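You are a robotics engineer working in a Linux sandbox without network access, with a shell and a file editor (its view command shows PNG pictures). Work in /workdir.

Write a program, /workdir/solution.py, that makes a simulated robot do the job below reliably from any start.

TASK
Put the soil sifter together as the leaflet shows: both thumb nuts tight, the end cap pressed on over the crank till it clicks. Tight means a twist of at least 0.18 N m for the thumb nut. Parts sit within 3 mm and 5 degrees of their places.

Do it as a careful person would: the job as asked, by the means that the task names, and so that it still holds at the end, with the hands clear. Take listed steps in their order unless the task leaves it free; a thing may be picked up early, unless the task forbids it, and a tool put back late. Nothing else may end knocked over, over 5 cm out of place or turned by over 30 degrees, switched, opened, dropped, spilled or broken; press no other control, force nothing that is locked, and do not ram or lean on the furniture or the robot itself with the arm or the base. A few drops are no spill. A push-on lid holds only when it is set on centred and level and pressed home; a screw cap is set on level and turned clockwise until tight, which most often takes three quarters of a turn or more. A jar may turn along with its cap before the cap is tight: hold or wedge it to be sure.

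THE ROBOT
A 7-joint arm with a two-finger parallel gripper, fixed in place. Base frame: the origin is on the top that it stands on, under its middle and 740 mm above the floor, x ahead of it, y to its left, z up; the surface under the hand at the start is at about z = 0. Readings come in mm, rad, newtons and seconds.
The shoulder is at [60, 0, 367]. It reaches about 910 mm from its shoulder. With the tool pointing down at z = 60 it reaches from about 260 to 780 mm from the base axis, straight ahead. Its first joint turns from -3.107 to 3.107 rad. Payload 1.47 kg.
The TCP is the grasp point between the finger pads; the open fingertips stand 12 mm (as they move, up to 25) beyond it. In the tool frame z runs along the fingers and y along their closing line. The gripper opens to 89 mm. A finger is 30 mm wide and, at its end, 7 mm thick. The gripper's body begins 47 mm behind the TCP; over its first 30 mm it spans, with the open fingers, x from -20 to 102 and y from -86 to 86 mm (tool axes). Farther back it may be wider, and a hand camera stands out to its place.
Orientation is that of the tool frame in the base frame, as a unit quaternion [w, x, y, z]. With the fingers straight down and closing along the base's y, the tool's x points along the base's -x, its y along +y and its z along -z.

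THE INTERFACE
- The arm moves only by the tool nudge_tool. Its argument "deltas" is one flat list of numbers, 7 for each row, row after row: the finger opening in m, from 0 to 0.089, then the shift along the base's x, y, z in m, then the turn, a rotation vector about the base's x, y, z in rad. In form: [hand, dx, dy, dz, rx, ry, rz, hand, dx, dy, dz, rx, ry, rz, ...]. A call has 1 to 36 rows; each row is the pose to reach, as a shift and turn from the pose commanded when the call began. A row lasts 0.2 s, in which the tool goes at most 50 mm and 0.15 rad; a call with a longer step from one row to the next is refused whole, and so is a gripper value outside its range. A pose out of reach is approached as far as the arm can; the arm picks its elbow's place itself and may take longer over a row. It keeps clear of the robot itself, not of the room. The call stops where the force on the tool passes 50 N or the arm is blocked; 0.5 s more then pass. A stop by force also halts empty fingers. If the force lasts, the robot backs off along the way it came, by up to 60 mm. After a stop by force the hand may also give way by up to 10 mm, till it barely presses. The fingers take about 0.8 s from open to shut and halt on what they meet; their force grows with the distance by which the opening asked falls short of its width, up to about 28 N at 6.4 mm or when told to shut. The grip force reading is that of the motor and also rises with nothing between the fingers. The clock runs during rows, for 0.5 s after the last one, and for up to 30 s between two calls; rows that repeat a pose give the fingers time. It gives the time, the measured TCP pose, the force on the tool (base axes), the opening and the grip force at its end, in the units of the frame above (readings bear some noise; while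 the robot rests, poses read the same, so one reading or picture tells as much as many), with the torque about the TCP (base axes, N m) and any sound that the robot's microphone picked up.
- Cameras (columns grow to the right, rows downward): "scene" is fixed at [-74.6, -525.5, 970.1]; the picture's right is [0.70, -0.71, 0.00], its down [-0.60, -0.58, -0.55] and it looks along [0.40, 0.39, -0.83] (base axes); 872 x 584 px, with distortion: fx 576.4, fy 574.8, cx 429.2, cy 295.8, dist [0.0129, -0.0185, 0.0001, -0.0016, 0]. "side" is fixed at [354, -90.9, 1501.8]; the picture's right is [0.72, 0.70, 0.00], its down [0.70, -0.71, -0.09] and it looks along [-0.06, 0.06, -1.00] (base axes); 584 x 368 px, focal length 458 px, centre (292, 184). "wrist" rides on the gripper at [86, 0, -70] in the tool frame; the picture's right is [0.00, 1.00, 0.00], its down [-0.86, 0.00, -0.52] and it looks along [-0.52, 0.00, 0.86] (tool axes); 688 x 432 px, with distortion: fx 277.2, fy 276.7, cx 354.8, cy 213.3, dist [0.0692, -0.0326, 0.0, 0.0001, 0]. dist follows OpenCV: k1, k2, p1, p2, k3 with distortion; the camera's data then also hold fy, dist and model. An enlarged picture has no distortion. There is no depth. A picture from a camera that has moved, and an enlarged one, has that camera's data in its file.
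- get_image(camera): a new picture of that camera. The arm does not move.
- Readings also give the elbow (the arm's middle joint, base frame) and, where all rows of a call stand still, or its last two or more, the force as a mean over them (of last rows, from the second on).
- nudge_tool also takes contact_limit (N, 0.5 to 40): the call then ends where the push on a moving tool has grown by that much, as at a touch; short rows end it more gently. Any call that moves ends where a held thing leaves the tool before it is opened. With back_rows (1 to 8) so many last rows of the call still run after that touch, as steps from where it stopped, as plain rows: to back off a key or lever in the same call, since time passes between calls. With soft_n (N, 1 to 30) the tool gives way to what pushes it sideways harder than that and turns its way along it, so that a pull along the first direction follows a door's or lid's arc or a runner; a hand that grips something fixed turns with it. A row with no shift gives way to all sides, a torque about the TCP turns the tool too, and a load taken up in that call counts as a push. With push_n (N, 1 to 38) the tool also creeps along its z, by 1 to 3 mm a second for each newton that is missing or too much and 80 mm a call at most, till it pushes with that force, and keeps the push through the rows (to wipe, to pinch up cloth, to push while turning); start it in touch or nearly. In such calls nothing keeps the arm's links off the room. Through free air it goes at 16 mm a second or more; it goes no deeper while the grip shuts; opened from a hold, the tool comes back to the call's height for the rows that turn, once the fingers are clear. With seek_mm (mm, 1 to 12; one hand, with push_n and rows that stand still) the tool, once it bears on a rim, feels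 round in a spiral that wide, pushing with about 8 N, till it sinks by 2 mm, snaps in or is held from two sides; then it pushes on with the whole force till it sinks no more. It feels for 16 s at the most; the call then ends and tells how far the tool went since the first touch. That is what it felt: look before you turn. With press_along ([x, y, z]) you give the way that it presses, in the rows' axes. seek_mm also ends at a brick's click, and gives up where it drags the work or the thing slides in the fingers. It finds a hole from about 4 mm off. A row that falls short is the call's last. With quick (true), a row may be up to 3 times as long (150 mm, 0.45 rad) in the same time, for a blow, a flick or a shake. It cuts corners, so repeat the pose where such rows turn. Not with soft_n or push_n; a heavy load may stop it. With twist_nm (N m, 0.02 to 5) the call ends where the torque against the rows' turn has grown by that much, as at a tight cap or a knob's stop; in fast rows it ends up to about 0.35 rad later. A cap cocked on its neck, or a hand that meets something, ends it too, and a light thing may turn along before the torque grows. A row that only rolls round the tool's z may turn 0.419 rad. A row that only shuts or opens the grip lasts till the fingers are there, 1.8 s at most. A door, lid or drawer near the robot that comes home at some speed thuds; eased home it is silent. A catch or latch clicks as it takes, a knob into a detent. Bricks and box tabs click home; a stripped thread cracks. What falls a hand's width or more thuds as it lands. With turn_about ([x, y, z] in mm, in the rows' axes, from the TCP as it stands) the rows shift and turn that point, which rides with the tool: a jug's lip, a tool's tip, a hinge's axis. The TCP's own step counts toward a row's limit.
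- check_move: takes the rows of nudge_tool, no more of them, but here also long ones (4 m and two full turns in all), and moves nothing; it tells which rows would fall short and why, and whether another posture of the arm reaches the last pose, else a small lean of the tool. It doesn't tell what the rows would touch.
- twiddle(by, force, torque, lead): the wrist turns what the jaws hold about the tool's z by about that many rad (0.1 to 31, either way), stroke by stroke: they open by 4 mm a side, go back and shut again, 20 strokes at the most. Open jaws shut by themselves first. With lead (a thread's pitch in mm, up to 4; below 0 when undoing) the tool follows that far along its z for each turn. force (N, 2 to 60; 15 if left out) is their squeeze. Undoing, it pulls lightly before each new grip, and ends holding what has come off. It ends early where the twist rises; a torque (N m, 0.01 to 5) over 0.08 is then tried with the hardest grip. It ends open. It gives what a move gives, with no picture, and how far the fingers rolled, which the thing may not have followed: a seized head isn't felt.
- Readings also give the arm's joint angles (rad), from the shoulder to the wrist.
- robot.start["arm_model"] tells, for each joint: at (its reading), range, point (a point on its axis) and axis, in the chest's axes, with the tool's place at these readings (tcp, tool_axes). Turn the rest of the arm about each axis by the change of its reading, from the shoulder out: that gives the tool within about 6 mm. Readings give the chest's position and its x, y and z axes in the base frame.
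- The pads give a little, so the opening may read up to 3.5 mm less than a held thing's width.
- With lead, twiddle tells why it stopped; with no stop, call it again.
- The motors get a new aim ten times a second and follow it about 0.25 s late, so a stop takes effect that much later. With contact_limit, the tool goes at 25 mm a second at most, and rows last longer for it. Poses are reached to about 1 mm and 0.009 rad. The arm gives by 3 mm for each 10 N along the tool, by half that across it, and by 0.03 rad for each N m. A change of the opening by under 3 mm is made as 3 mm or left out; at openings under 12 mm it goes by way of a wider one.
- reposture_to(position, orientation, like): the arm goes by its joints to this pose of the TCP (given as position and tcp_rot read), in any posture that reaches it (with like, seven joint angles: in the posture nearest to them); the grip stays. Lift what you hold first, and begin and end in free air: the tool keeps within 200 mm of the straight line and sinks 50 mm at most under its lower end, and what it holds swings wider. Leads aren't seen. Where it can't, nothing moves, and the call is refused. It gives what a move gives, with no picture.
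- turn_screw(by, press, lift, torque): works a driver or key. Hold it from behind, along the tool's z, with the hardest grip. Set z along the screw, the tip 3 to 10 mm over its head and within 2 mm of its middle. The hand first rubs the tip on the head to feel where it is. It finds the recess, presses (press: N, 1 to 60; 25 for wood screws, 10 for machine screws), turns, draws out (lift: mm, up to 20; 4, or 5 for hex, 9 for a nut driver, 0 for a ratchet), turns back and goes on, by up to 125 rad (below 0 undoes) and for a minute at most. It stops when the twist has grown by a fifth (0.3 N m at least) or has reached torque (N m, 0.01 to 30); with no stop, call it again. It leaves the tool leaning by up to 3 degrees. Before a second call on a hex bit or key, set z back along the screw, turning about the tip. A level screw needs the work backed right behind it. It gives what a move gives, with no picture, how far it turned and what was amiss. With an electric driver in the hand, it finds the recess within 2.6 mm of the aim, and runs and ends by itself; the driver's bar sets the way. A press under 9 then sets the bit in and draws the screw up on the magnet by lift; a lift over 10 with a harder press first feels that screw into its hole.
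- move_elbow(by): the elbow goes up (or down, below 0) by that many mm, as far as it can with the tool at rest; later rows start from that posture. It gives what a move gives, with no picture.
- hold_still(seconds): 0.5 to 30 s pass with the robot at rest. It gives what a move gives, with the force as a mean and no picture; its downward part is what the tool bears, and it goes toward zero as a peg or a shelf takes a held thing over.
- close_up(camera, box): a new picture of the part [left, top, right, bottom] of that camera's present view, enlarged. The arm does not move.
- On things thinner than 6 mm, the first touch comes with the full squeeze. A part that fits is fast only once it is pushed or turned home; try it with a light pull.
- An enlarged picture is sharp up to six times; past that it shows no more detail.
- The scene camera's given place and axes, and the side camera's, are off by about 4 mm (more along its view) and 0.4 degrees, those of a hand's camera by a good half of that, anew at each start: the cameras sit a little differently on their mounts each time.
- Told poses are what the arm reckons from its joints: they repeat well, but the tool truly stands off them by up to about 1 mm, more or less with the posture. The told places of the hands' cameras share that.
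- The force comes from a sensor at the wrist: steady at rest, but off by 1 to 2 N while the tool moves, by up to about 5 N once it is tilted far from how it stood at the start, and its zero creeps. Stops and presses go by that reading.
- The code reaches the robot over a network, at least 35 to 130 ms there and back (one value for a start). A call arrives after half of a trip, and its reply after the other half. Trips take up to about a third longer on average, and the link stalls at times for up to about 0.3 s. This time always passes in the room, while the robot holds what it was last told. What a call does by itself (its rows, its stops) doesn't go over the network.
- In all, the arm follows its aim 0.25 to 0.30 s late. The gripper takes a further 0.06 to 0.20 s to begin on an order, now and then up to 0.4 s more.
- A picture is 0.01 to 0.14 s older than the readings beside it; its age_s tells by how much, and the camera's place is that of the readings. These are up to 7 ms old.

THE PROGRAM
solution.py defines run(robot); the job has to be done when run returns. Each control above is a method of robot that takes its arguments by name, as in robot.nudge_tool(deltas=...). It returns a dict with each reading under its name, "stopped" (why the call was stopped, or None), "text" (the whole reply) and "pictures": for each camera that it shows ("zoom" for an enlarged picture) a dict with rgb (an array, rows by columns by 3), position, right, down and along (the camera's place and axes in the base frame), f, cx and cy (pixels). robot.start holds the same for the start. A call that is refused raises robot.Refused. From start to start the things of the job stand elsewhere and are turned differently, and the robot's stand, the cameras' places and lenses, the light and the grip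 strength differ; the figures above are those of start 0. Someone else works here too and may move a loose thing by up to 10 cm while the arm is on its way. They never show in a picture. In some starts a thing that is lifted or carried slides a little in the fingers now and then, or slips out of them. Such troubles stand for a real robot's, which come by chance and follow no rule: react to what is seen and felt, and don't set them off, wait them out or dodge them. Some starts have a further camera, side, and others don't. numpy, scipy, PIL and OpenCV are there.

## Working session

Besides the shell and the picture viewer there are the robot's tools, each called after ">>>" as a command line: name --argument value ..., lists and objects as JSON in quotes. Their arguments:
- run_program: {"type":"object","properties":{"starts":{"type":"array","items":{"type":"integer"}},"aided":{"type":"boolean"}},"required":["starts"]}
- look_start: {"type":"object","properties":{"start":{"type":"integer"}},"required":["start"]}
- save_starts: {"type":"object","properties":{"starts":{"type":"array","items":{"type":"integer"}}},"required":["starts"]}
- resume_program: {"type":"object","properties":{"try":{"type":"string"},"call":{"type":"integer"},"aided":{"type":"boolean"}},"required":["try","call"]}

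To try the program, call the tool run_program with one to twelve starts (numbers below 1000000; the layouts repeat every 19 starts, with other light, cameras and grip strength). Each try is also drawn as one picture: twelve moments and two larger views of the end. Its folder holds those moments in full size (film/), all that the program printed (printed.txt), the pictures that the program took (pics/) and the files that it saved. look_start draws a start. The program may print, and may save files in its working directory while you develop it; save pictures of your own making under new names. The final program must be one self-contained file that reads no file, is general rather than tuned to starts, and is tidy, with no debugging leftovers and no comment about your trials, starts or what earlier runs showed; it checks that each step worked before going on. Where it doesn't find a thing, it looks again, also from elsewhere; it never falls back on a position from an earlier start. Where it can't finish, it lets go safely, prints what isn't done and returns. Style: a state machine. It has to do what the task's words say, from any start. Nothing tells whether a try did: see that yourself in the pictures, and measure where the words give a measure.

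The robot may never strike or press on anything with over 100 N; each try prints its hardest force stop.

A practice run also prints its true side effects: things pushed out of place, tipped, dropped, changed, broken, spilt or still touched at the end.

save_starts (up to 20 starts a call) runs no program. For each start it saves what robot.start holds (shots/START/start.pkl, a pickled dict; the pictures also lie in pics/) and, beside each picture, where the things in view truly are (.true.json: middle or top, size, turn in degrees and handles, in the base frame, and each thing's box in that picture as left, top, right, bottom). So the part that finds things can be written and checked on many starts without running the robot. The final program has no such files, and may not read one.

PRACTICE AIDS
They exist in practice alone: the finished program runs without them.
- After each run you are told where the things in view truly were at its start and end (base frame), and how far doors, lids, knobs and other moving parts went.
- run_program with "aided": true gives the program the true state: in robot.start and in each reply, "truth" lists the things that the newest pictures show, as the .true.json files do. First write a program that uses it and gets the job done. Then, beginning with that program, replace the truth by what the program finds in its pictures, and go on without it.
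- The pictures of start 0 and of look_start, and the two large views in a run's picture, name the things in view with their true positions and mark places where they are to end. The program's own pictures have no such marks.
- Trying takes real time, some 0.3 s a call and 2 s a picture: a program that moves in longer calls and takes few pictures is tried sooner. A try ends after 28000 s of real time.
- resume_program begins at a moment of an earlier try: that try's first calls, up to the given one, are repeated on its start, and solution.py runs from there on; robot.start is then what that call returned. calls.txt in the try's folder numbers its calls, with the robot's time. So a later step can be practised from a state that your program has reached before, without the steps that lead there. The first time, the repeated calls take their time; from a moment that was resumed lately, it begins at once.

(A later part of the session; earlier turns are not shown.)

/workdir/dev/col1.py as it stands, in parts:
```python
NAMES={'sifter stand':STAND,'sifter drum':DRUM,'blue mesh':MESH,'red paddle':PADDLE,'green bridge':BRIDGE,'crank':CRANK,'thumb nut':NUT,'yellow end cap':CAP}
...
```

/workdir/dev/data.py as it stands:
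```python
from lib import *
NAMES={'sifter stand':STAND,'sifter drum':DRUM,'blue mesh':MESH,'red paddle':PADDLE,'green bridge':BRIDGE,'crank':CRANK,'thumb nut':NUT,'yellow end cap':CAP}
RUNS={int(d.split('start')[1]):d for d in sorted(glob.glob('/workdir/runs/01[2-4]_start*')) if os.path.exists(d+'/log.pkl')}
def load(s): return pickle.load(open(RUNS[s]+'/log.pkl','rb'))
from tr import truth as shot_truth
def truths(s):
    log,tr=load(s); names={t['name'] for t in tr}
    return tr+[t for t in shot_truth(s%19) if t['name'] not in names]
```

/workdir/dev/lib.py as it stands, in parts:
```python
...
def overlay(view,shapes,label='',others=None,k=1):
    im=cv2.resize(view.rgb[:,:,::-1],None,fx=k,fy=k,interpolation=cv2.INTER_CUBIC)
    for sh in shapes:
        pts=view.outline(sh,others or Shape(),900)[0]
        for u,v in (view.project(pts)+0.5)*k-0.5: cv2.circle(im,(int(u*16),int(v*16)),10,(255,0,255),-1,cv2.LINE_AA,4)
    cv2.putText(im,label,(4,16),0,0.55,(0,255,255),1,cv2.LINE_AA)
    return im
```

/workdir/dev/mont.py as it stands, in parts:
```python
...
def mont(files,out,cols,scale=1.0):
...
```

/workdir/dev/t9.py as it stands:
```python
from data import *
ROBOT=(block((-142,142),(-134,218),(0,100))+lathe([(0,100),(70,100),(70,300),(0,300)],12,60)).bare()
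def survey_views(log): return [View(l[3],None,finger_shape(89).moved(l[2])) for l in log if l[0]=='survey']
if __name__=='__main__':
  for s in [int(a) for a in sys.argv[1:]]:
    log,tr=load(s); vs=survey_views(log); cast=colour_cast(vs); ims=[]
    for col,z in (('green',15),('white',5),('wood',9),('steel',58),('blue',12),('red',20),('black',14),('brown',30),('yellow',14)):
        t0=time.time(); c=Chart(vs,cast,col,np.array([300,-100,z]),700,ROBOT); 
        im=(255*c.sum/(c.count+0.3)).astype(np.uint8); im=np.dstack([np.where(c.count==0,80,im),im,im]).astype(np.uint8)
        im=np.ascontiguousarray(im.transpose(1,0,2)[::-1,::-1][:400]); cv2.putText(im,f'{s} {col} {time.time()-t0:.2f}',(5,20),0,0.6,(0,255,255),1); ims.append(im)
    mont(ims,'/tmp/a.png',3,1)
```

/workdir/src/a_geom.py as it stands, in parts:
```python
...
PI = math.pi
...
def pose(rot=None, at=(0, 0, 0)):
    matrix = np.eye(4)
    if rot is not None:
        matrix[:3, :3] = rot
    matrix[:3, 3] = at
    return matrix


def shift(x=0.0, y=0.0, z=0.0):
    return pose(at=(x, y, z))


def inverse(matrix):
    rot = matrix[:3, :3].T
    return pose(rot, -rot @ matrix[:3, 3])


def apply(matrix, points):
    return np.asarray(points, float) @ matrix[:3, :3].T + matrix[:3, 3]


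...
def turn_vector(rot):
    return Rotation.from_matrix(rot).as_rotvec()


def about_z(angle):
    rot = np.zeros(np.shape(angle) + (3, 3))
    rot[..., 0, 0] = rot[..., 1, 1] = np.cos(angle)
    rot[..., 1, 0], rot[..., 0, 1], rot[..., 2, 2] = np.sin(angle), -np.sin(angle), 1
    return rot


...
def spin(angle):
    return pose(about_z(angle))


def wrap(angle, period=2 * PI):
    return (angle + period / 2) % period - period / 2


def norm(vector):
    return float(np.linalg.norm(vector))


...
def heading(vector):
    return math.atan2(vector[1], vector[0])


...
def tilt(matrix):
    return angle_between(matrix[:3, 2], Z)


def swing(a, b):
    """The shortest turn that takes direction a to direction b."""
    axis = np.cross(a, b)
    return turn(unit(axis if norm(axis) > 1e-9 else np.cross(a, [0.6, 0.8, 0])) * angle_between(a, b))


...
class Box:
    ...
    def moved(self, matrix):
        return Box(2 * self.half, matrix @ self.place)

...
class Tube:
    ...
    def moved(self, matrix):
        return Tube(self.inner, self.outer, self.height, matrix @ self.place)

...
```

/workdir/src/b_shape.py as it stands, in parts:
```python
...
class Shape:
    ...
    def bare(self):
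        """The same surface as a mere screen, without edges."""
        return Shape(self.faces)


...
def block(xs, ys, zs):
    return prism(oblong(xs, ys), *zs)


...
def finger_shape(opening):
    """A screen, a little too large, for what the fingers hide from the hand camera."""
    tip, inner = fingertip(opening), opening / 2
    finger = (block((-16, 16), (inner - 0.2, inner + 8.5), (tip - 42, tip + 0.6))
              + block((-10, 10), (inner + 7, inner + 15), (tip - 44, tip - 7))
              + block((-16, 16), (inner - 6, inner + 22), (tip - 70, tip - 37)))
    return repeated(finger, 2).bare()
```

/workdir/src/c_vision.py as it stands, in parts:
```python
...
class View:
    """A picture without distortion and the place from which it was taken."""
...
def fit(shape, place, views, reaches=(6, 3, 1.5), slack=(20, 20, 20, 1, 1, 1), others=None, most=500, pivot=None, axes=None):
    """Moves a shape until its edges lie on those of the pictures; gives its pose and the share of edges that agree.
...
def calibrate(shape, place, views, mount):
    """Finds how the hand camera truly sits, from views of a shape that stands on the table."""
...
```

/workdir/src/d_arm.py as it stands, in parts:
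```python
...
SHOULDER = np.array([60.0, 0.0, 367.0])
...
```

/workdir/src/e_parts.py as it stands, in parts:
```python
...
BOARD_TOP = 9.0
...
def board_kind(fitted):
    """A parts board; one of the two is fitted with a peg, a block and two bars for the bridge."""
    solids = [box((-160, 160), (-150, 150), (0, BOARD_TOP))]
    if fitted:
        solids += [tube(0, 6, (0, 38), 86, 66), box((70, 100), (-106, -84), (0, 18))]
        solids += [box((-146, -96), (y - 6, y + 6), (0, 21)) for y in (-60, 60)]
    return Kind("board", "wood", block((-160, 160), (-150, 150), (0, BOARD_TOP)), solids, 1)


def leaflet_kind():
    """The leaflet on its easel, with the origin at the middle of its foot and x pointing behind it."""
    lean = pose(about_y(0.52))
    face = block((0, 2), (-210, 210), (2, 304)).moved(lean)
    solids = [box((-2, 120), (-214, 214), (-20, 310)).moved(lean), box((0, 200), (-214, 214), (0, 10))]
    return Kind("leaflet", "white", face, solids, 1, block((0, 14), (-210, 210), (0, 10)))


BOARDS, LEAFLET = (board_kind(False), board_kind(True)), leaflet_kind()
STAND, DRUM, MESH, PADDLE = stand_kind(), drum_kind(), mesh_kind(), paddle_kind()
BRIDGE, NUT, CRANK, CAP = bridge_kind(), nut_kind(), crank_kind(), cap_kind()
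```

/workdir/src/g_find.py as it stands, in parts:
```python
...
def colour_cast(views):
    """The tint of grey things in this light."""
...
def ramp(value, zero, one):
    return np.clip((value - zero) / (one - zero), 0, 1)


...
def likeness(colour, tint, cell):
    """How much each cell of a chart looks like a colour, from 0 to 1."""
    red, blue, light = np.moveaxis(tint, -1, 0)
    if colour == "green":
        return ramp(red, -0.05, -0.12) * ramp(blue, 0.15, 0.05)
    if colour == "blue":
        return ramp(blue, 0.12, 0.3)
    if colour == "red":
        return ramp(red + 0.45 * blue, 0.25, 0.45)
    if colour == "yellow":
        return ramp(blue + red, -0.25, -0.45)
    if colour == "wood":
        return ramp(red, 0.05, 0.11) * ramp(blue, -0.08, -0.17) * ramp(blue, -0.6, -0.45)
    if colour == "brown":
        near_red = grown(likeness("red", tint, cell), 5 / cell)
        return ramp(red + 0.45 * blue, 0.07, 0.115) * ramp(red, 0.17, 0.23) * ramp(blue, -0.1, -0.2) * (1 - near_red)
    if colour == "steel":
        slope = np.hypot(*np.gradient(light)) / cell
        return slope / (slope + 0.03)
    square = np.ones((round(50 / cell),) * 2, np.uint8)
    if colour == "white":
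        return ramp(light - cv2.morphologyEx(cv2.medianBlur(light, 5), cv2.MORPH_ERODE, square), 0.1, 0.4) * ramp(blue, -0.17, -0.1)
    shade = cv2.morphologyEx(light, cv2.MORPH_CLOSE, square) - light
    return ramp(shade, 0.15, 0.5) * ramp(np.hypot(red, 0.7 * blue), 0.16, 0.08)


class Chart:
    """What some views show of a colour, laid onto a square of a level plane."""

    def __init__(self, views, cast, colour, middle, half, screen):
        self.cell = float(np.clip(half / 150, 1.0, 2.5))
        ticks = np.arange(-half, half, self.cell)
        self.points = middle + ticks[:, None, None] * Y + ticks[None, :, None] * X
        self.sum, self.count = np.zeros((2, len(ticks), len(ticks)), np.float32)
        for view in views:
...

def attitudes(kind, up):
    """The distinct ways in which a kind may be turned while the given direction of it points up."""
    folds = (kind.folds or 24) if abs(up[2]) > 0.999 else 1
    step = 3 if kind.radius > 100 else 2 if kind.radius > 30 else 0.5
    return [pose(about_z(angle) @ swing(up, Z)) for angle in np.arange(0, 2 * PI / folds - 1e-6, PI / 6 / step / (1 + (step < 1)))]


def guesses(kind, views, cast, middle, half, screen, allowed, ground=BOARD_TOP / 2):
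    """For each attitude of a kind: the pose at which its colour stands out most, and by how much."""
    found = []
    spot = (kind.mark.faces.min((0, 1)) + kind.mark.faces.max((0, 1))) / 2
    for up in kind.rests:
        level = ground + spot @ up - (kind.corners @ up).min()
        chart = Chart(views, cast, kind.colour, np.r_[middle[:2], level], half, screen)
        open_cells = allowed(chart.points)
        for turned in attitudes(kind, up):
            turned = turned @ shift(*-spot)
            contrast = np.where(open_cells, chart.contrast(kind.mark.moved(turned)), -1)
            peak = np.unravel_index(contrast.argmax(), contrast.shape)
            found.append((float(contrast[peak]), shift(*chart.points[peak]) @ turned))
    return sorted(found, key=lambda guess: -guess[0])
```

View /tmp/a.png

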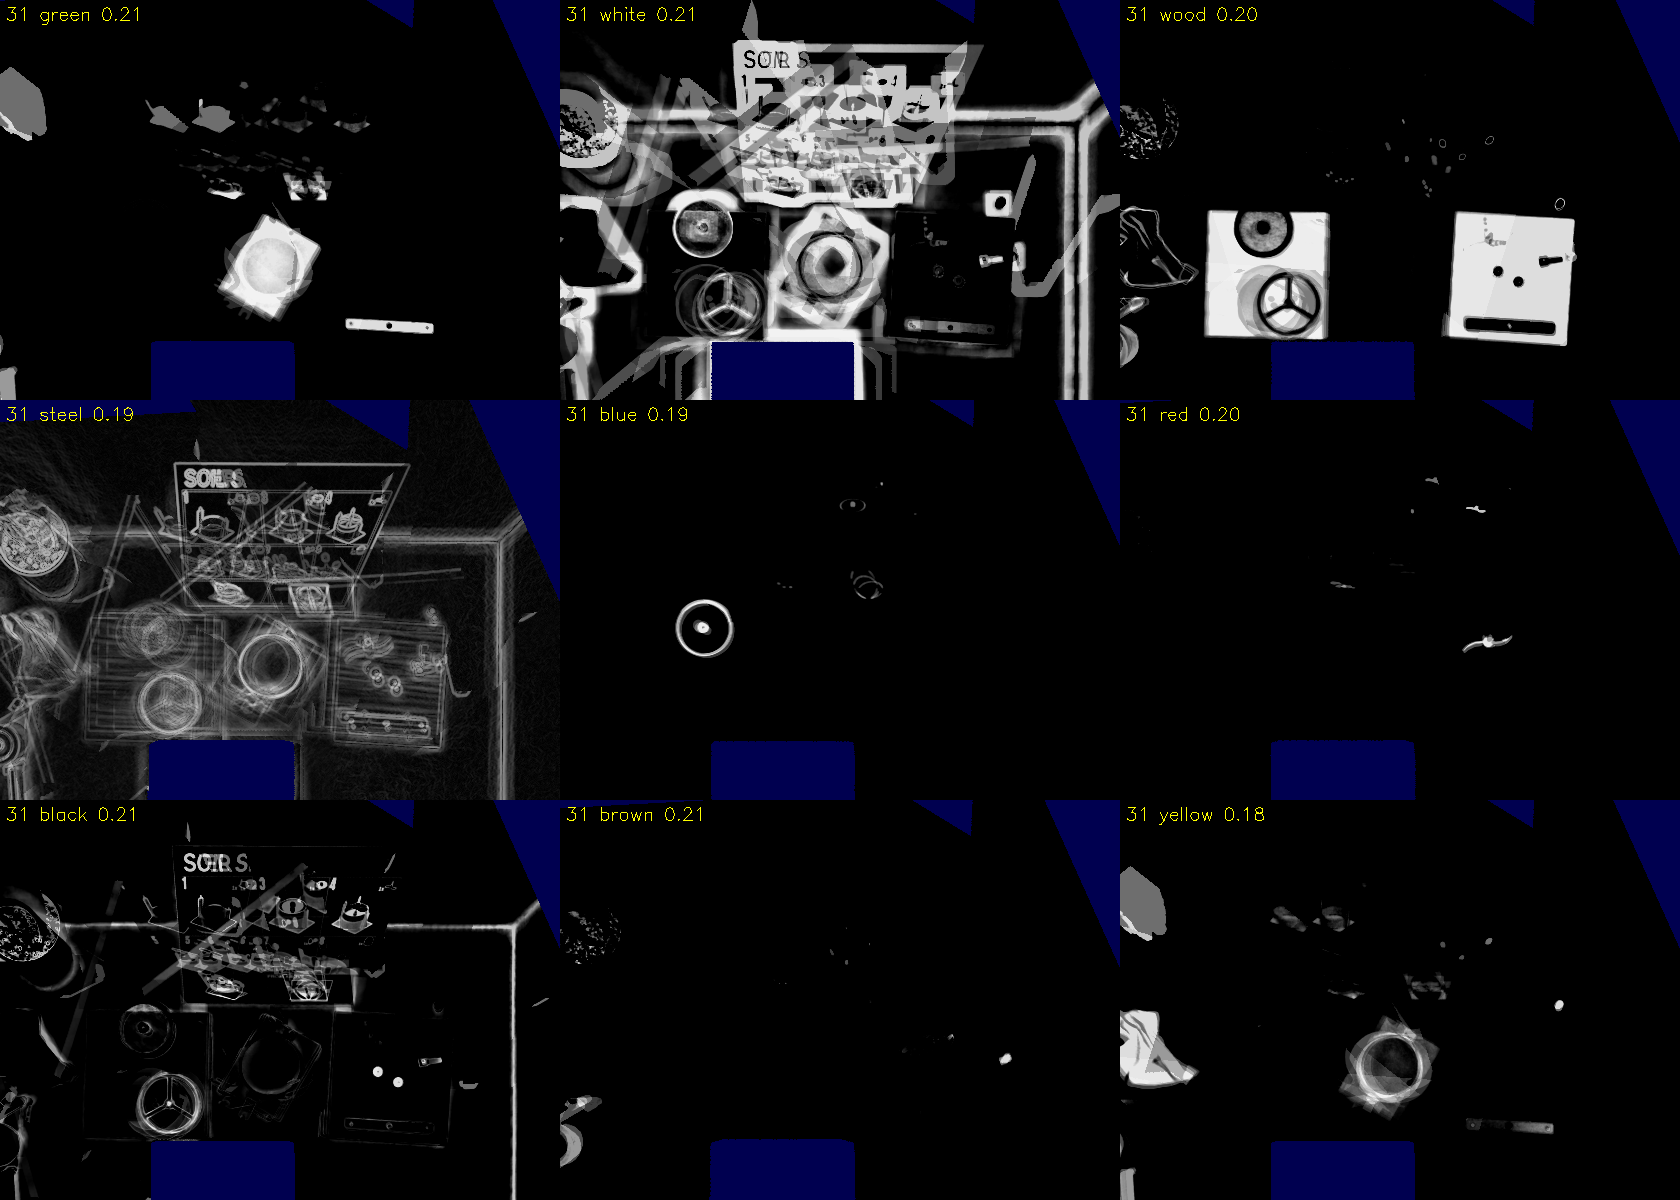

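```bash
cd /workdir && python3 - <<'E'
s=open('src/g_find.py').read()
s=s.replace('''        return ramp(blue + red, -0.25, -0.45)
''','''        return ramp(blue + red, -0.25, -0.45) * ramp(red, 0.0, 0.1)
''')
a=s.index('    if colour == "steel":'); b=s.index('class Chart')
s=s[:a]+'''    grey = ramp(np.hypot(red, 0.7 * blue), 0.18, 0.09)
    if colour == "steel":
        slope = np.hypot(*np.gradient(light)) / cell
        return grey * slope / (slope + 0.02)
    square = np.ones((round(50 / cell),) * 2, np.uint8)
    return grey * ramp(cv2.morphologyEx(light, cv2.MORPH_CLOSE, square) - light, 0.15, 0.5)


'''+s[b:]
a=s.index('def attitudes'); b=s.index('def guesses')
s=s[:a]+'''def attitudes(kind, up):
    """The distinct ways in which a kind may be turned while the given direction of it points up."""
    span = 2 * PI / (kind.folds or 24) if abs(up[2]) > 0.999 else 2 * PI
    step = PI / 18 if kind.radius > 100 else PI / 12 if kind.radius > 30 else PI / 6
    return [pose(about_z(angle) @ swing(up, Z)) for angle in np.arange(0, span - 1e-6, step)]


'''+s[b:]
s+='''

def locate(kind, views, tries, others=None):
    """Fits a kind from several first guesses; gives the best pose and the share of its edges that agree."""
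    def refined(place, reaches, most):
        place, score = fit(kind.shape, place, views, reaches, (12, 12, 8, 0.25, 0.25, 0.5), others, most)
        return score, place

    def best(results, count):
        return [place for _, place in sorted(results, key=lambda result: -result[0])[:count]]

    reach = min(9.0, 3 + kind.radius / 8)
    rough = best([refined(place, (reach, reach / 2), 120) for place in tries], 8)
    if kind.folds > 3:
        rough += [place @ spin(PI / kind.folds) for place in rough]
    score, place = max((refined(place, (reach / 2, 2, 1.2), 350) for place in rough), key=lambda result: result[0])
    return place, score
'''
open('src/g_find.py','w').write(s)
s=open('src/e_parts.py').read()
s=s.replace('solids, 1, block((0, 14), (-210, 210), (0, 10)))','solids, 1)').replace('(0, BOARD_TOP)), solids, 1)','(0, BOARD_TOP)), solids, 4)')
open('src/e_parts.py','w').write(s)
E
cd dev && cat > t10.py <<'E'
from t9 import *
def room(vs,cast):
    anyw=lambda p:np.ones(p.shape[:2],bool)
    g=guesses(STAND,vs,cast,np.array([300,0,0]),700,ROBOT,anyw,0)
    stand,sc=locate(STAND,vs,[p for _,p in g[:6]],ROBOT)
    boards=[]
    for sgn in (1,-1):
        out=heading(stand[:3,3]-SHOULDER)
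        def ok(p):
            d=np.linalg.norm((p-stand[:3,3])[...,:2],axis=-1); m=(d>200)&(d<440)
            if boards: m&=np.linalg.norm((p-boards[0][:3,3])[...,:2],axis=-1)>450
            return m
        g=guesses(BOARDS[0],vs,cast,stand[:3,3],620,ROBOT,ok,0); boards.append(g[0][1]); print('%.2f'%g[0][0],end=' ')
    boards.sort(key=lambda b:-heading(b[:3,3]-SHOULDER))
    yaw=heading(boards[0][:3,3]-boards[1][:3,3])-PI/2
    scr=ROBOT+STAND.shape.moved(stand); res=[]
    for b in boards:
        b=b@spin(PI/2*round(wrap(yaw-heading(b[:3,0]))/(PI/2)))
        res.append(fit(BOARDS[0].shape,b,vs,(20,10,5,3),(30,30,0.3,0.002,0.002,0.3),scr))
    mid=pose(about_z(yaw),(res[0][0][:3,3]+res[1][0][:3,3])/2)
    L=max((fit(LEAFLET.shape,mid@shift(190+dx,dy)@spin(da),vs,(24,12,6,3),(40,40,0.3,0.003,0.003,0.1),scr,200) for dx in (-15,15) for dy in (-25,0,25) for da in (-0.03,0.03)),key=lambda r:r[1])
    return (stand,sc),res,L
if __name__=='__main__':
  for s in [int(a) for a in sys.argv[1:]] or RUNS:
    log,tr=load(s); vs=survey_views(log); cast=colour_cast(vs); t0=time.time()
    (stand,sc),res,(L,ls)=room(vs,cast)
    def err(name,P,off,per):
        t=[t for t in tr if name in t['name'] and 'yaw' in t]
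        if not t: return '-'
        return f"{(apply(P,off)-t[0]['centre'])[:2].round(0)} {math.degrees(wrap(heading(P[:3,0])-math.radians(t[0]['yaw']),per)):.1f}"
    print(s,f'{time.time()-t0:.1f}s stand {sc:.2f}',err('stand',stand,(0,0,68),PI),f'| L {res[0][1]:.2f}',err('left',res[0][0],(0,0,0),PI/2),f'| R {res[1][1]:.2f}',err('right',res[1][0],(0,0,0),PI/2),f'| leaf {ls:.2f}',err('sifter leaflet',L,(96,0,0),PI/2),flush=True)
E
python3 t10.py 29 30 31 32 33 34 35 36 37 38 41 46
```

```text
0.75 0.64 29 3.5s stand 0.75 [ 0. -2.] -0.4 | L 0.81 [ 1. -0.] -0.1 | R 0.92 [-2. -4.] -0.1 | leaf 0.87 [ 0. -6.] -0.8
0.70 0.69 30 3.9s stand 0.73 [-2. -1.] -0.5 | L 0.79 [-1. -2.] -0.0 | R 0.90 - | leaf 0.85 [-2. -5.] -0.5
0.70 0.66 31 4.0s stand 0.73 [-0. -2.] -0.1 | L 0.82 [ 1. -2.] -0.3 | R 0.78 [-2. -2.] -0.5 | leaf 0.89 [-1. -3.] -0.1
0.75 0.57 32 3.6s stand 0.66 [-3.  0.] -0.5 | L 0.53 [-4. -1.] -0.4 | R 0.79 [-2.  3.] 0.1 | leaf 0.72 [-3. -0.] 1.4
0.79 0.44 33 3.7s stand 0.72 [-1.  2.] -0.0 | L 0.85 [-2.  2.] 0.1 | R 0.86 [0. 2.] 0.2 | leaf 0.86 [-3.  2.] 0.2
0.69 0.64 34 3.6s stand 0.73 [-0. -2.] -0.5 | L 0.74 [-0. -2.] -0.1 | R 0.88 - | leaf 0.92 [-1. -1.] -0.2
0.74 0.71 35 3.3s stand 0.69 [-0.  1.] -0.0 | L 0.75 [-2.  2.] 0.2 | R 0.88 [1. 2.] -0.1 | leaf 0.73 [0. 1.] -0.1
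0.78 0.71 36 3.4s stand 0.77 [ 0. -2.] -0.2 | L 0.82 [ 2. -2.] -0.3 | R 0.92 [-2. -2.] -0.3 | leaf 0.89 [-0. -1.] 0.4
0.78 0.63 37 3.4s stand 0.60 [2. 1.] -0.1 | L 0.67 [-1.  1.] 0.7 | R 0.76 [2. 0.] -0.3 | leaf 0.76 [ 1. -0.] 0.6
0.73 0.55 38 3.4s stand 0.72 [-0. -1.] -0.4 | L 0.87 [ 0. -1.] -0.5 | R 0.91 [-1. -2.] -0.5 | leaf 0.92 [-1. -2.] -0.5
0.64 0.57 41 3.3s stand 0.74 [-0. -1.] 0.3 | L 0.85 [-0. -0.] 0.0 | R 0.86 - | leaf 0.86 [-0. -3.] -1.0
0.75 0.70 46 3.2s stand 0.78 [2. 0.] -0.2 | L 0.77 [ 1. -0.] 0.2 | R 0.84 - | leaf 0.91 [-0.  1.] 0.1
```

```bash
cd /workdir/dev && cat > t11.py <<'E'
from t10 import *
MIDS={'sifter drum':(0,0,26),'blue mesh':(0,0,10),'red paddle':(0,0,43),'green bridge':(0,0,5),'crank':(28,0,24),'thumb nut':(0,0,8),'yellow end cap':(0,0,8)}
def go(s):
    log,tr=load(s); vs=survey_views(log); cast=colour_cast(vs)
    (stand,sc),res,(L,ls)=room(vs,cast)
    sv=[View(l[3],None,finger_shape(89).moved(l[2])) for l in log if l[0]=='sifter stand']
    stand,mount=calibrate(STAND.shape,stand,sv,np.eye(4))
    print('\nstart',s,'layout',s%19,'mount',mount[:3,3],np.degrees(turn_vector(mount[:3,:3])),'stand score %.2f'%fit(STAND.shape,stand,sv,(1.5,))[1])
    for v in vs: v.camera=v.told@mount
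    scr=ROBOT+STAND.shape.moved(stand).bare()+LEAFLET.shape.moved(L).bare()
    def zone(p):
        q=apply(inverse(L),p); return (q[...,0]<190)&(q[...,0]>-480)&(np.abs(q[...,1])<600)
    ims=[]; out={}
    for name,kind in list(NAMES.items())[1:]:
        taken=[]
        for n in range(2 if kind is NUT else 1):
            t0=time.time()
            def ok(p):
                m=zone(p)
                for q in taken: m&=np.linalg.norm((p-q)[...,:2],axis=-1)>22
                return m
            g=guesses(kind,vs,cast,apply(L,(-140,0,0)),620,scr,ok)
            c=apply(g[0][1],kind.middle); taken.append(c); t1=time.time()
            ent=[i for i,l in enumerate(log) if l[0]==name]
            if not ent: print(name,'no close views'); continue
            i=min(ent,key=lambda i:norm(log[i][1]['centre']-c)); t=log[i][1]
            cv=[View(l[3],mount,finger_shape(89).moved(l[2])) for l in log if l[1] is t or (l[0]==name and l[1]==t)]
            g2=guesses(kind,cv,cast,c,kind.radius+60,scr,lambda p:np.linalg.norm((p-c)[...,:2],axis=-1)<kind.radius*0.5+25)
            tries=[p for k,p in g2 if k>0.5*g2[0][0]] or [g2[0][1]]
            P,sc=locate(kind,cv,tries,ROBOT); t2=time.time()
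            print(f"  {name:15s} surv {g[0][0]:.2f} off {norm((c-t['centre'])[:2]):4.0f} | {t1-t0:.1f}s close {g2[0][0]:.2f} n {len(tries)} {t2-t1:.1f}s score {sc:.2f} err {(apply(P,MIDS[name])-t['centre']).round(1)} tilt {math.degrees(tilt(P)):.0f}/{t['tilt']} low {apply(P,kind.corners)[:,2].min():.1f}",flush=True)
            out[(name,n)]=(P,sc,t)
            ims+=[cv2.resize(overlay(v,[kind.shape.moved(P)],f'{s} {name} {sc:.2f}'),(688,432)) for v in cv]
    mont(ims,f'/tmp/p{s}.png',4,0.65); pickle.dump((cast,mount,stand,res,L,out),open(f'/tmp/p{s}.pkl','wb'))
if __name__=='__main__':
    for s in [int(a) for a in sys.argv[1:]]: go(s)
E
export OMP_NUM_THREADS=1; (python3 t11.py 29 30 31 32 33 34 > /tmp/o1.txt 2>&1 &  python3 t11.py 35 36 37 38 41 46 > /tmp/o2.txt 2>&1; wait); cat /tmp/o1.txt /tmp/o2.txt
```

```text
0.75 0.64 
start 29 layout 10 mount [ 0.37 -1.92  1.71] [-0.16  0.17 -0.11] stand score 0.77
  sifter drum     surv 0.47 off    1 | 0.6s close 0.44 n 8 0.6s score 0.66 err [-0.1 -0.4 -3.7] tilt 0/0 low 5.0
  blue mesh       surv 0.73 off    1 | 0.3s close 0.61 n 1 0.1s score 0.56 err [ 0.1  0.2 -5.7] tilt 2/0 low 0.9
  red paddle      surv 0.69 off    3 | 1.8s close 0.63 n 11 1.1s score 0.68 err [-0.6 -1.9 -1.4] tilt 0/0 low 8.2
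  green bridge    surv 0.67 off    8 | 1.3s close 0.53 n 3 0.5s score 0.92 err [-1.  -1.3 -3. ] tilt 1/0 low 17.7
  crank           surv 0.56 off   21 | 5.2s close 0.67 n 96 2.1s score 0.71 err [-0.7 -0.9 -2.8] tilt 8/8 low 5.5
  thumb nut       surv 0.80 off    4 | 3.3s close 0.70 n 50 1.4s score 0.78 err [-0.3 -0.4 -4.7] tilt 38/38 low -4.7
  thumb nut       surv 0.72 off    2 | 3.4s close 0.79 n 50 1.4s score 0.87 err [-0.4 -0.3 -3.8] tilt 0/0 low 5.2
  yellow end cap  surv 0.75 off    5 | 2.5s close 0.84 n 38 0.9s score 0.56 err [-0.5 -2.1 -4.2] tilt 4/0 low 4.1
0.70 0.69 
start 30 layout 11 mount [-1.32 -0.52  0.61] [-0.12  0.03  0.28] stand score 0.75
  sifter drum     surv 0.47 off    2 | 0.5s close 0.39 n 8 0.5s score 0.60 err [ 0.1 -1.5 -1.8] tilt 1/0 low 6.1
  blue mesh       surv 0.79 off    3 | 0.2s close 0.79 n 1 0.1s score 0.73 err [-1.3 -0.7  0. ] tilt 0/0 low 8.5
  red paddle      surv 0.77 off    3 | 1.7s close 0.63 n 21 1.1s score 0.70 err [-0.9 -1.5 -1.7] tilt 90/90 low -1.2
  green bridge    surv 0.59 off   10 | 1.2s close 0.37 n 3 0.5s score 0.48 err [-4.8 -1.2 -7.8] tilt 6/0 low 4.5
  crank           surv 0.64 off   45 | 4.8s close 0.69 n 96 2.0s score 0.64 err [-0.5 -1.5 -1.4] tilt 90/90 low -1.6
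  thumb nut       surv 0.81 off    4 | 3.1s close 0.70 n 50 1.3s score 0.89 err [-0.3 -1.4 -0.2] tilt 0/0 low 8.7
  thumb nut       surv 0.72 off    4 | 3.2s close 0.75 n 50 1.4s score 0.69 err [-0.6 -1.9 -1.3] tilt 1/0 low 7.5
  yellow end cap  surv 0.82 off    6 | 2.4s close 0.81 n 38 0.9s score 0.80 err [-0.3 -0.9 -1. ] tilt 0/0 low 7.9
0.70 0.66 
start 31 layout 12 mount [-0.44  0.16 -1.1 ] [ 0.17  0.11 -0.08] stand score 0.74
  sifter drum     surv 0.39 off    5 | 0.5s close 0.31 n 8 0.5s score 0.69 err [ 0.8 -0.8 -7.4] tilt 0/0 low 1.2
  blue mesh       surv 0.61 off    5 | 0.2s close 0.51 n 1 0.1s score 0.57 err [ 0.  -0.1 -8.3] tilt 3/0 low -2.5
  red paddle      surv 0.55 off    5 | 1.7s close 0.57 n 15 1.0s score 0.72 err [-0.4 -1.1 -6.7] tilt 0/0 low 3.1
  green bridge    surv 0.63 off    6 | 1.2s close 0.47 n 4 0.6s score 0.84 err [-0.2 -0.8 -6.9] tilt 0/0 low 14.0
  crank           surv 0.72 off   57 | 5.0s close 0.76 n 96 2.0s score 0.69 err [ 0.1 -0.5 -7. ] tilt 8/8 low 1.4
  thumb nut       surv 0.72 off    5 | 3.3s close 0.81 n 50 1.4s score 0.83 err [-0.1 -0.5 -6.5] tilt 0/0 low 2.4
  thumb nut       surv 0.68 off    4 | 3.3s close 0.82 n 50 1.4s score 0.84 err [-0.3 -0.8 -7.7] tilt 0/0 low 1.2
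  yellow end cap  surv 0.76 off    7 | 2.5s close 0.66 n 38 0.9s score 0.66 err [ 0.1 -1.1 -3.9] tilt 1/180 low -4.0
0.75 0.57 
start 32 layout 13 mount [-0.52  2.52 -5.02] [-0.28 -0.28 -0.39] stand score 0.74
  sifter drum     surv 0.21 off  250 | 0.5s close 0.06 n 8 0.5s score 0.18 err [  45.5 -171.9   -3.8] tilt 9/0 low -5.4
  blue mesh       surv 0.58 off    5 | 0.2s close 0.64 n 1 0.1s score 0.54 err [-0.6  0.2  5.8] tilt 2/0 low 12.1
  red paddle      surv 0.67 off    2 | 1.7s close 0.46 n 22 1.1s score 0.37 err [-45.1 -23.5   3.2] tilt 91/90 low 2.8
  green bridge    surv 0.59 off    6 | 1.2s close 0.38 n 3 0.5s score 0.42 err [-12.   20.1 -16.7] tilt 16/0 low -2.2
  crank           surv 0.70 off   57 | 5.1s close 0.63 n 68 1.8s score 0.70 err [0.  0.7 6.5] tilt 9/8 low 14.6
  thumb nut       surv 0.68 off    5 | 3.3s close 0.60 n 50 1.4s score 0.75 err [-0.2  1.1  6.3] tilt 1/0 low 15.2
  thumb nut       surv 0.67 off    6 | 3.4s close 0.70 n 50 1.4s score 0.57 err [-0.3  0.8  4.7] tilt 2/0 low 13.5
  yellow end cap  surv 0.75 off    4 | 2.5s close 0.81 n 38 0.9s score 0.66 err [-0.7  0.6  4.4] tilt 1/0 low 13.3
0.79 0.44 
start 33 layout 14 mount [-0.24 -1.22 -1.53] [-0.34  0.06  0.02] stand score 0.75
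  sifter drum     surv 0.37 off    3 | 0.5s close 0.42 n 8 0.5s score 0.72 err [-1.   0.3 -2. ] tilt 0/0 low 6.5
  blue mesh       surv 0.58 off    3 | 0.2s close 0.58 n 1 0.1s score 0.65 err [-1.   0.1 -1.7] tilt 6/7 low -1.3
  red paddle      surv 0.62 off    1 | 1.7s close 0.78 n 9 1.0s score 0.73 err [ 0.6  0.3 -2.3] tilt 0/0 low 6.4
  green bridge    surv 0.68 off    2 | 1.1s close 0.76 n 1 0.4s score 0.84 err [ 0.2 -0.1 -1.8] tilt 1/0 low 18.3
  crank           surv 0.56 off   48 | 4.7s close 0.69 n 96 1.9s score 0.61 err [-0.3 -0.5 -1.9] tilt 9/8 low 6.3
  thumb nut       surv 0.79 off    3 | 3.1s close 0.79 n 50 1.3s score 0.75 err [ 0.9  0.1 -2.5] tilt 1/0 low 6.4
  thumb nut       surv 0.78 off    2 | 3.2s close 0.77 n 50 1.3s score 0.53 err [-0.7 -0.7 -5. ] tilt 2/0 low 3.7
  yellow end cap  surv 0.79 off    5 | 2.4s close 0.78 n 38 0.9s score 0.85 err [ 1.3 -0.7 -0.5] tilt 91/90 low -0.5
0.69 0.64 
start 34 layout 15 mount [ 0.9   0.56 -2.07] [-0.03 -0.12  0.08] stand score 0.75
  sifter drum     surv 0.39 off    2 | 0.5s close 0.37 n 8 0.5s score 0.70 err [-0.1 -1.2 -1.7] tilt 0/0 low 7.0
  blue mesh       surv 0.70 off    2 | 0.2s close 0.62 n 1 0.1s score 0.75 err [-0.5 -0.9  0. ] tilt 7/7 low 0.4
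  red paddle      surv 0.66 off    2 | 1.7s close 0.74 n 12 0.9s score 0.69 err [ 0.  -0.4 -1.5] tilt 91/90 low -0.9
  green bridge    surv 0.61 off    6 | 1.1s close 0.39 n 3 0.5s score 0.90 err [ 0.3  0.2 -1.8] tilt 0/0 low 19.1
  crank           surv 0.65 off   36 | 4.6s close 0.72 n 96 2.0s score 0.62 err [ 0.  -0.8 -0. ] tilt 8/8 low 8.3
  thumb nut       surv 0.75 off    4 | 3.2s close 0.73 n 50 1.4s score 0.67 err [ 0.3 -0.3 -0.7] tilt 2/0 low 8.0
  thumb nut       surv 0.72 off    3 | 3.2s close 0.80 n 50 1.4s score 0.70 err [-0.7  0.2 -2.8] tilt 1/0 low 6.2
  yellow end cap  surv 0.76 off    4 | 2.5s close 0.86 n 38 0.9s score 0.76 err [-0.4 -0.4 -3.4] tilt 0/0 low 5.5
0.74 0.71 
start 35 layout 16 mount [ 1.31 -1.16 -0.52] [-0.04 -0.18 -0.15] stand score 0.74
  sifter drum     surv 0.49 off    1 | 0.6s close 0.48 n 8 0.6s score 0.68 err [-0.3  0.4 -3.2] tilt 1/0 low 5.0
  blue mesh       surv 0.72 off    1 | 0.2s close 0.44 n 1 0.1s score 0.76 err [-0.6  0.  -3.1] tilt 6/7 low -2.7
  red paddle      surv 0.60 off    2 | 1.9s close 0.65 n 3 0.8s score 0.62 err [ 0.6 -0.3 -1.4] tilt 0/0 low 8.4
  green bridge    surv 0.66 off    9 | 1.3s close 0.61 n 3 0.5s score 0.87 err [-0.1  0.5 -4.5] tilt 1/0 low 16.1
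  crank           surv 0.68 off   44 | 5.1s close 0.82 n 96 2.1s score 0.54 err [ 1.1 -0.3 -5.3] tilt 9/8 low 2.5
  thumb nut       surv 0.73 off    1 | 3.3s close 0.80 n 50 1.4s score 0.79 err [-0.  -0.3 -6.1] tilt 0/0 low 2.8
  thumb nut       surv 0.72 off    0 | 3.3s close 0.78 n 50 1.4s score 0.85 err [-0.8  1.2 -4.2] tilt 1/0 low 4.7
  yellow end cap  surv 0.74 off    2 | 2.6s close 0.84 n 38 0.9s score 0.84 err [ 0.1  1.2 -4.3] tilt 1/0 low 4.6
0.78 0.71 
start 36 layout 17 mount [-1.14 -0.84 -1.14] [-0.35  0.03  0.05] stand score 0.78
  sifter drum     surv 0.46 off    1 | 0.5s close 0.38 n 8 0.5s score 0.68 err [ 0.9  0.6 -2.3] tilt 1/0 low 6.1
  blue mesh       surv 0.75 off    4 | 0.2s close 0.73 n 1 0.1s score 0.60 err [ 1.4  0.6 -1.6] tilt 1/0 low 6.3
  red paddle      surv 0.66 off    3 | 1.7s close 0.72 n 12 1.0s score 0.65 err [ 0.6 -0.  -2.3] tilt 0/0 low 6.5
  green bridge    surv 0.67 off    5 | 1.2s close 0.61 n 3 0.5s score 0.87 err [ 1.6 -0.6 -0.2] tilt 0/0 low 20.3
  crank           surv 0.65 off    9 | 4.8s close 0.73 n 72 1.8s score 0.72 err [ 1.1 -0.1 -1.7] tilt 9/8 low 6.4
  thumb nut       surv 0.81 off    4 | 3.1s close 0.66 n 50 1.3s score 0.90 err [ 1.3 -0.9 -1.2] tilt 0/0 low 7.8
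  thumb nut       surv 0.72 off    1 | 3.1s close 0.80 n 50 1.3s score 0.81 err [ 1.4  0.1 -3.2] tilt 1/0 low 5.7
  yellow end cap  surv 0.84 off    4 | 2.4s close 0.84 n 38 0.9s score 0.91 err [ 0.7  0.2 -2.2] tilt 0/0 low 6.7
0.78 0.63 
start 37 layout 18 mount [-3.01  0.2  -2.53] [ 0.15  0.47 -0.34] stand score 0.74
  sifter drum     surv 0.38 off    1 | 0.5s close 0.39 n 8 0.5s score 0.61 err [ 0.5  0.  -1. ] tilt 0/0 low 7.9
  blue mesh       surv 0.80 off    2 | 0.2s close 0.76 n 1 0.1s score 0.59 err [-0.6 -0.5 -0.5] tilt 2/0 low 6.4
  red paddle      surv 0.67 off    3 | 1.7s close 0.74 n 11 1.0s score 0.58 err [-0.1  0.3  0.7] tilt 0/0 low 10.2
  green bridge    surv 0.66 off    3 | 1.3s close 0.60 n 3 0.5s score 0.87 err [ 1.5 -0.1  1. ] tilt 0/0 low 21.6
  crank           surv 0.60 off   21 | 5.0s close 0.55 n 88 1.9s score 0.52 err [-0.8 -0.6 -0.6] tilt 1/0 low 8.5
  thumb nut       surv 0.81 off    2 | 3.3s close 0.66 n 50 1.4s score 0.71 err [ 0.6  0.3 -1.2] tilt 0/0 low 7.8
  thumb nut       surv 0.79 off    0 | 3.3s close 0.70 n 50 1.4s score 0.50 err [ 0.9 -1.6 -1.4] tilt 2/0 low 7.3
  yellow end cap  surv 0.81 off    2 | 2.5s close 0.83 n 38 0.9s score 0.56 err [ 0.7 -1.5 -0.3] tilt 4/0 low 8.0
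0.73 0.55 
start 38 layout 0 mount [ 0.27 -2.08 -1.21] [-0.06 -0.06 -0.05] stand score 0.76
  sifter drum     surv 0.39 off    2 | 0.5s close 0.43 n 8 0.5s score 0.66 err [-0.2 -0.5 -1.7] tilt 1/0 low 6.6
  blue mesh       surv 0.79 off    0 | 0.2s close 0.79 n 1 0.1s score 0.69 err [-0.1 -1.  -0.3] tilt 0/0 low 8.3
  red paddle      surv 0.80 off    5 | 1.7s close 0.68 n 18 1.1s score 0.64 err [-0.6 -0.4 -0.7] tilt 90/90 low 7.8
  green bridge    surv 0.62 off    8 | 1.2s close 0.40 n 3 0.6s score 0.60 err [-2.4  1.1 -6. ] tilt 3/0 low 10.3
  crank           surv 0.66 off   56 | 5.0s close 0.67 n 88 2.0s score 0.63 err [-0.9  0.1 -0.9] tilt 9/8 low 7.2
  thumb nut       surv 0.77 off    2 | 3.2s close 0.64 n 50 1.4s score 0.56 err [-3.1 -0.8  1.4] tilt 90/90 low 0.9
  thumb nut       surv 0.75 off    3 | 3.4s close 0.81 n 50 1.4s score 0.61 err [-0.3  0.  -1.6] tilt 1/0 low 7.3
  yellow end cap  surv 0.83 off    2 | 2.5s close 0.86 n 38 0.9s score 0.68 err [-0.2 -0.  -2.4] tilt 1/0 low 6.4
0.64 0.57 
start 41 layout 3 mount [-0.15 -1.41  0.63] [-0.25 -0.09 -0.05] stand score 0.75
  sifter drum     surv 0.38 off    2 | 0.5s close 0.38 n 8 0.5s score 0.56 err [-0.7 -0.7 -0.9] tilt 1/0 low 7.2
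  blue mesh       surv 0.80 off    1 | 0.2s close 0.81 n 1 0.1s score 0.55 err [ 1.7 -0.9 -0.9] tilt 3/0 low 4.9
  red paddle      surv 0.77 off    3 | 1.7s close 0.68 n 5 0.9s score 0.66 err [ 0.3 -1.9  0.8] tilt 0/0 low 9.4
  green bridge    surv 0.53 off   14 | 1.2s close 0.59 n 4 0.5s score 0.94 err [ 0.3 -1.6  1.4] tilt 1/0 low 21.6
  crank           surv 0.67 off   33 | 4.7s close 0.72 n 84 1.9s score 0.70 err [ 0.6 -2.1 -1.2] tilt 9/8 low 6.8
  thumb nut       surv 0.72 off    5 | 3.1s close 0.74 n 50 1.3s score 0.82 err [ 0.1 -1.9  0.6] tilt 1/0 low 9.5
  thumb nut       surv 0.67 off    2 | 3.2s close 0.75 n 50 1.3s score 0.72 err [ 0.1 -2.3 -0.8] tilt 38/39 low -0.9
  yellow end cap  surv 0.83 off    5 | 2.3s close 0.82 n 38 0.9s score 0.90 err [ 0.1 -1.1  0.2] tilt 0/0 low 9.2
0.75 0.70 
start 46 layout 8 mount [ 0.35 -3.39 -1.93] [-0.22 -0.18  0.52] stand score 0.76
  sifter drum     surv 0.47 off    2 | 0.5s close 0.41 n 8 0.5s score 0.73 err [ 2.  -0.9 -5.2] tilt 0/0 low 3.5
  blue mesh       surv 0.73 off    3 | 0.2s close 0.54 n 1 0.1s score 0.50 err [ 1.4  0.9 -8.8] tilt 3/0 low -4.0
  red paddle      surv 0.67 off    6 | 1.7s close 0.70 n 2 0.8s score 0.72 err [-0.2 -2.3 -1.5] tilt 1/0 low 7.0
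  green bridge    surv 0.66 off   11 | 1.2s close 0.42 n 3 0.5s score 0.50 err [ -1.8  -3.7 -10.2] tilt 2/0 low 7.0
  crank           surv 0.69 off   61 | 4.7s close 0.69 n 92 1.9s score 0.69 err [ 1.6  1.  -4.2] tilt 9/8 low 3.9
  thumb nut       surv 0.74 off    6 | 3.1s close 0.67 n 50 1.4s score 0.62 err [ 1.3 -1.9 -4.3] tilt 40/41 low -4.8
  thumb nut       surv 0.73 off    4 | 3.2s close 0.78 n 50 1.4s score 0.79 err [ 2.3  0.  -4.6] tilt 0/0 low 4.3
  yellow end cap  surv 0.85 off    2 | 2.4s close 0.82 n 38 0.9s score 0.57 err [ 1.5 -2.2 -7.5] tilt 3/0 low 0.9
```

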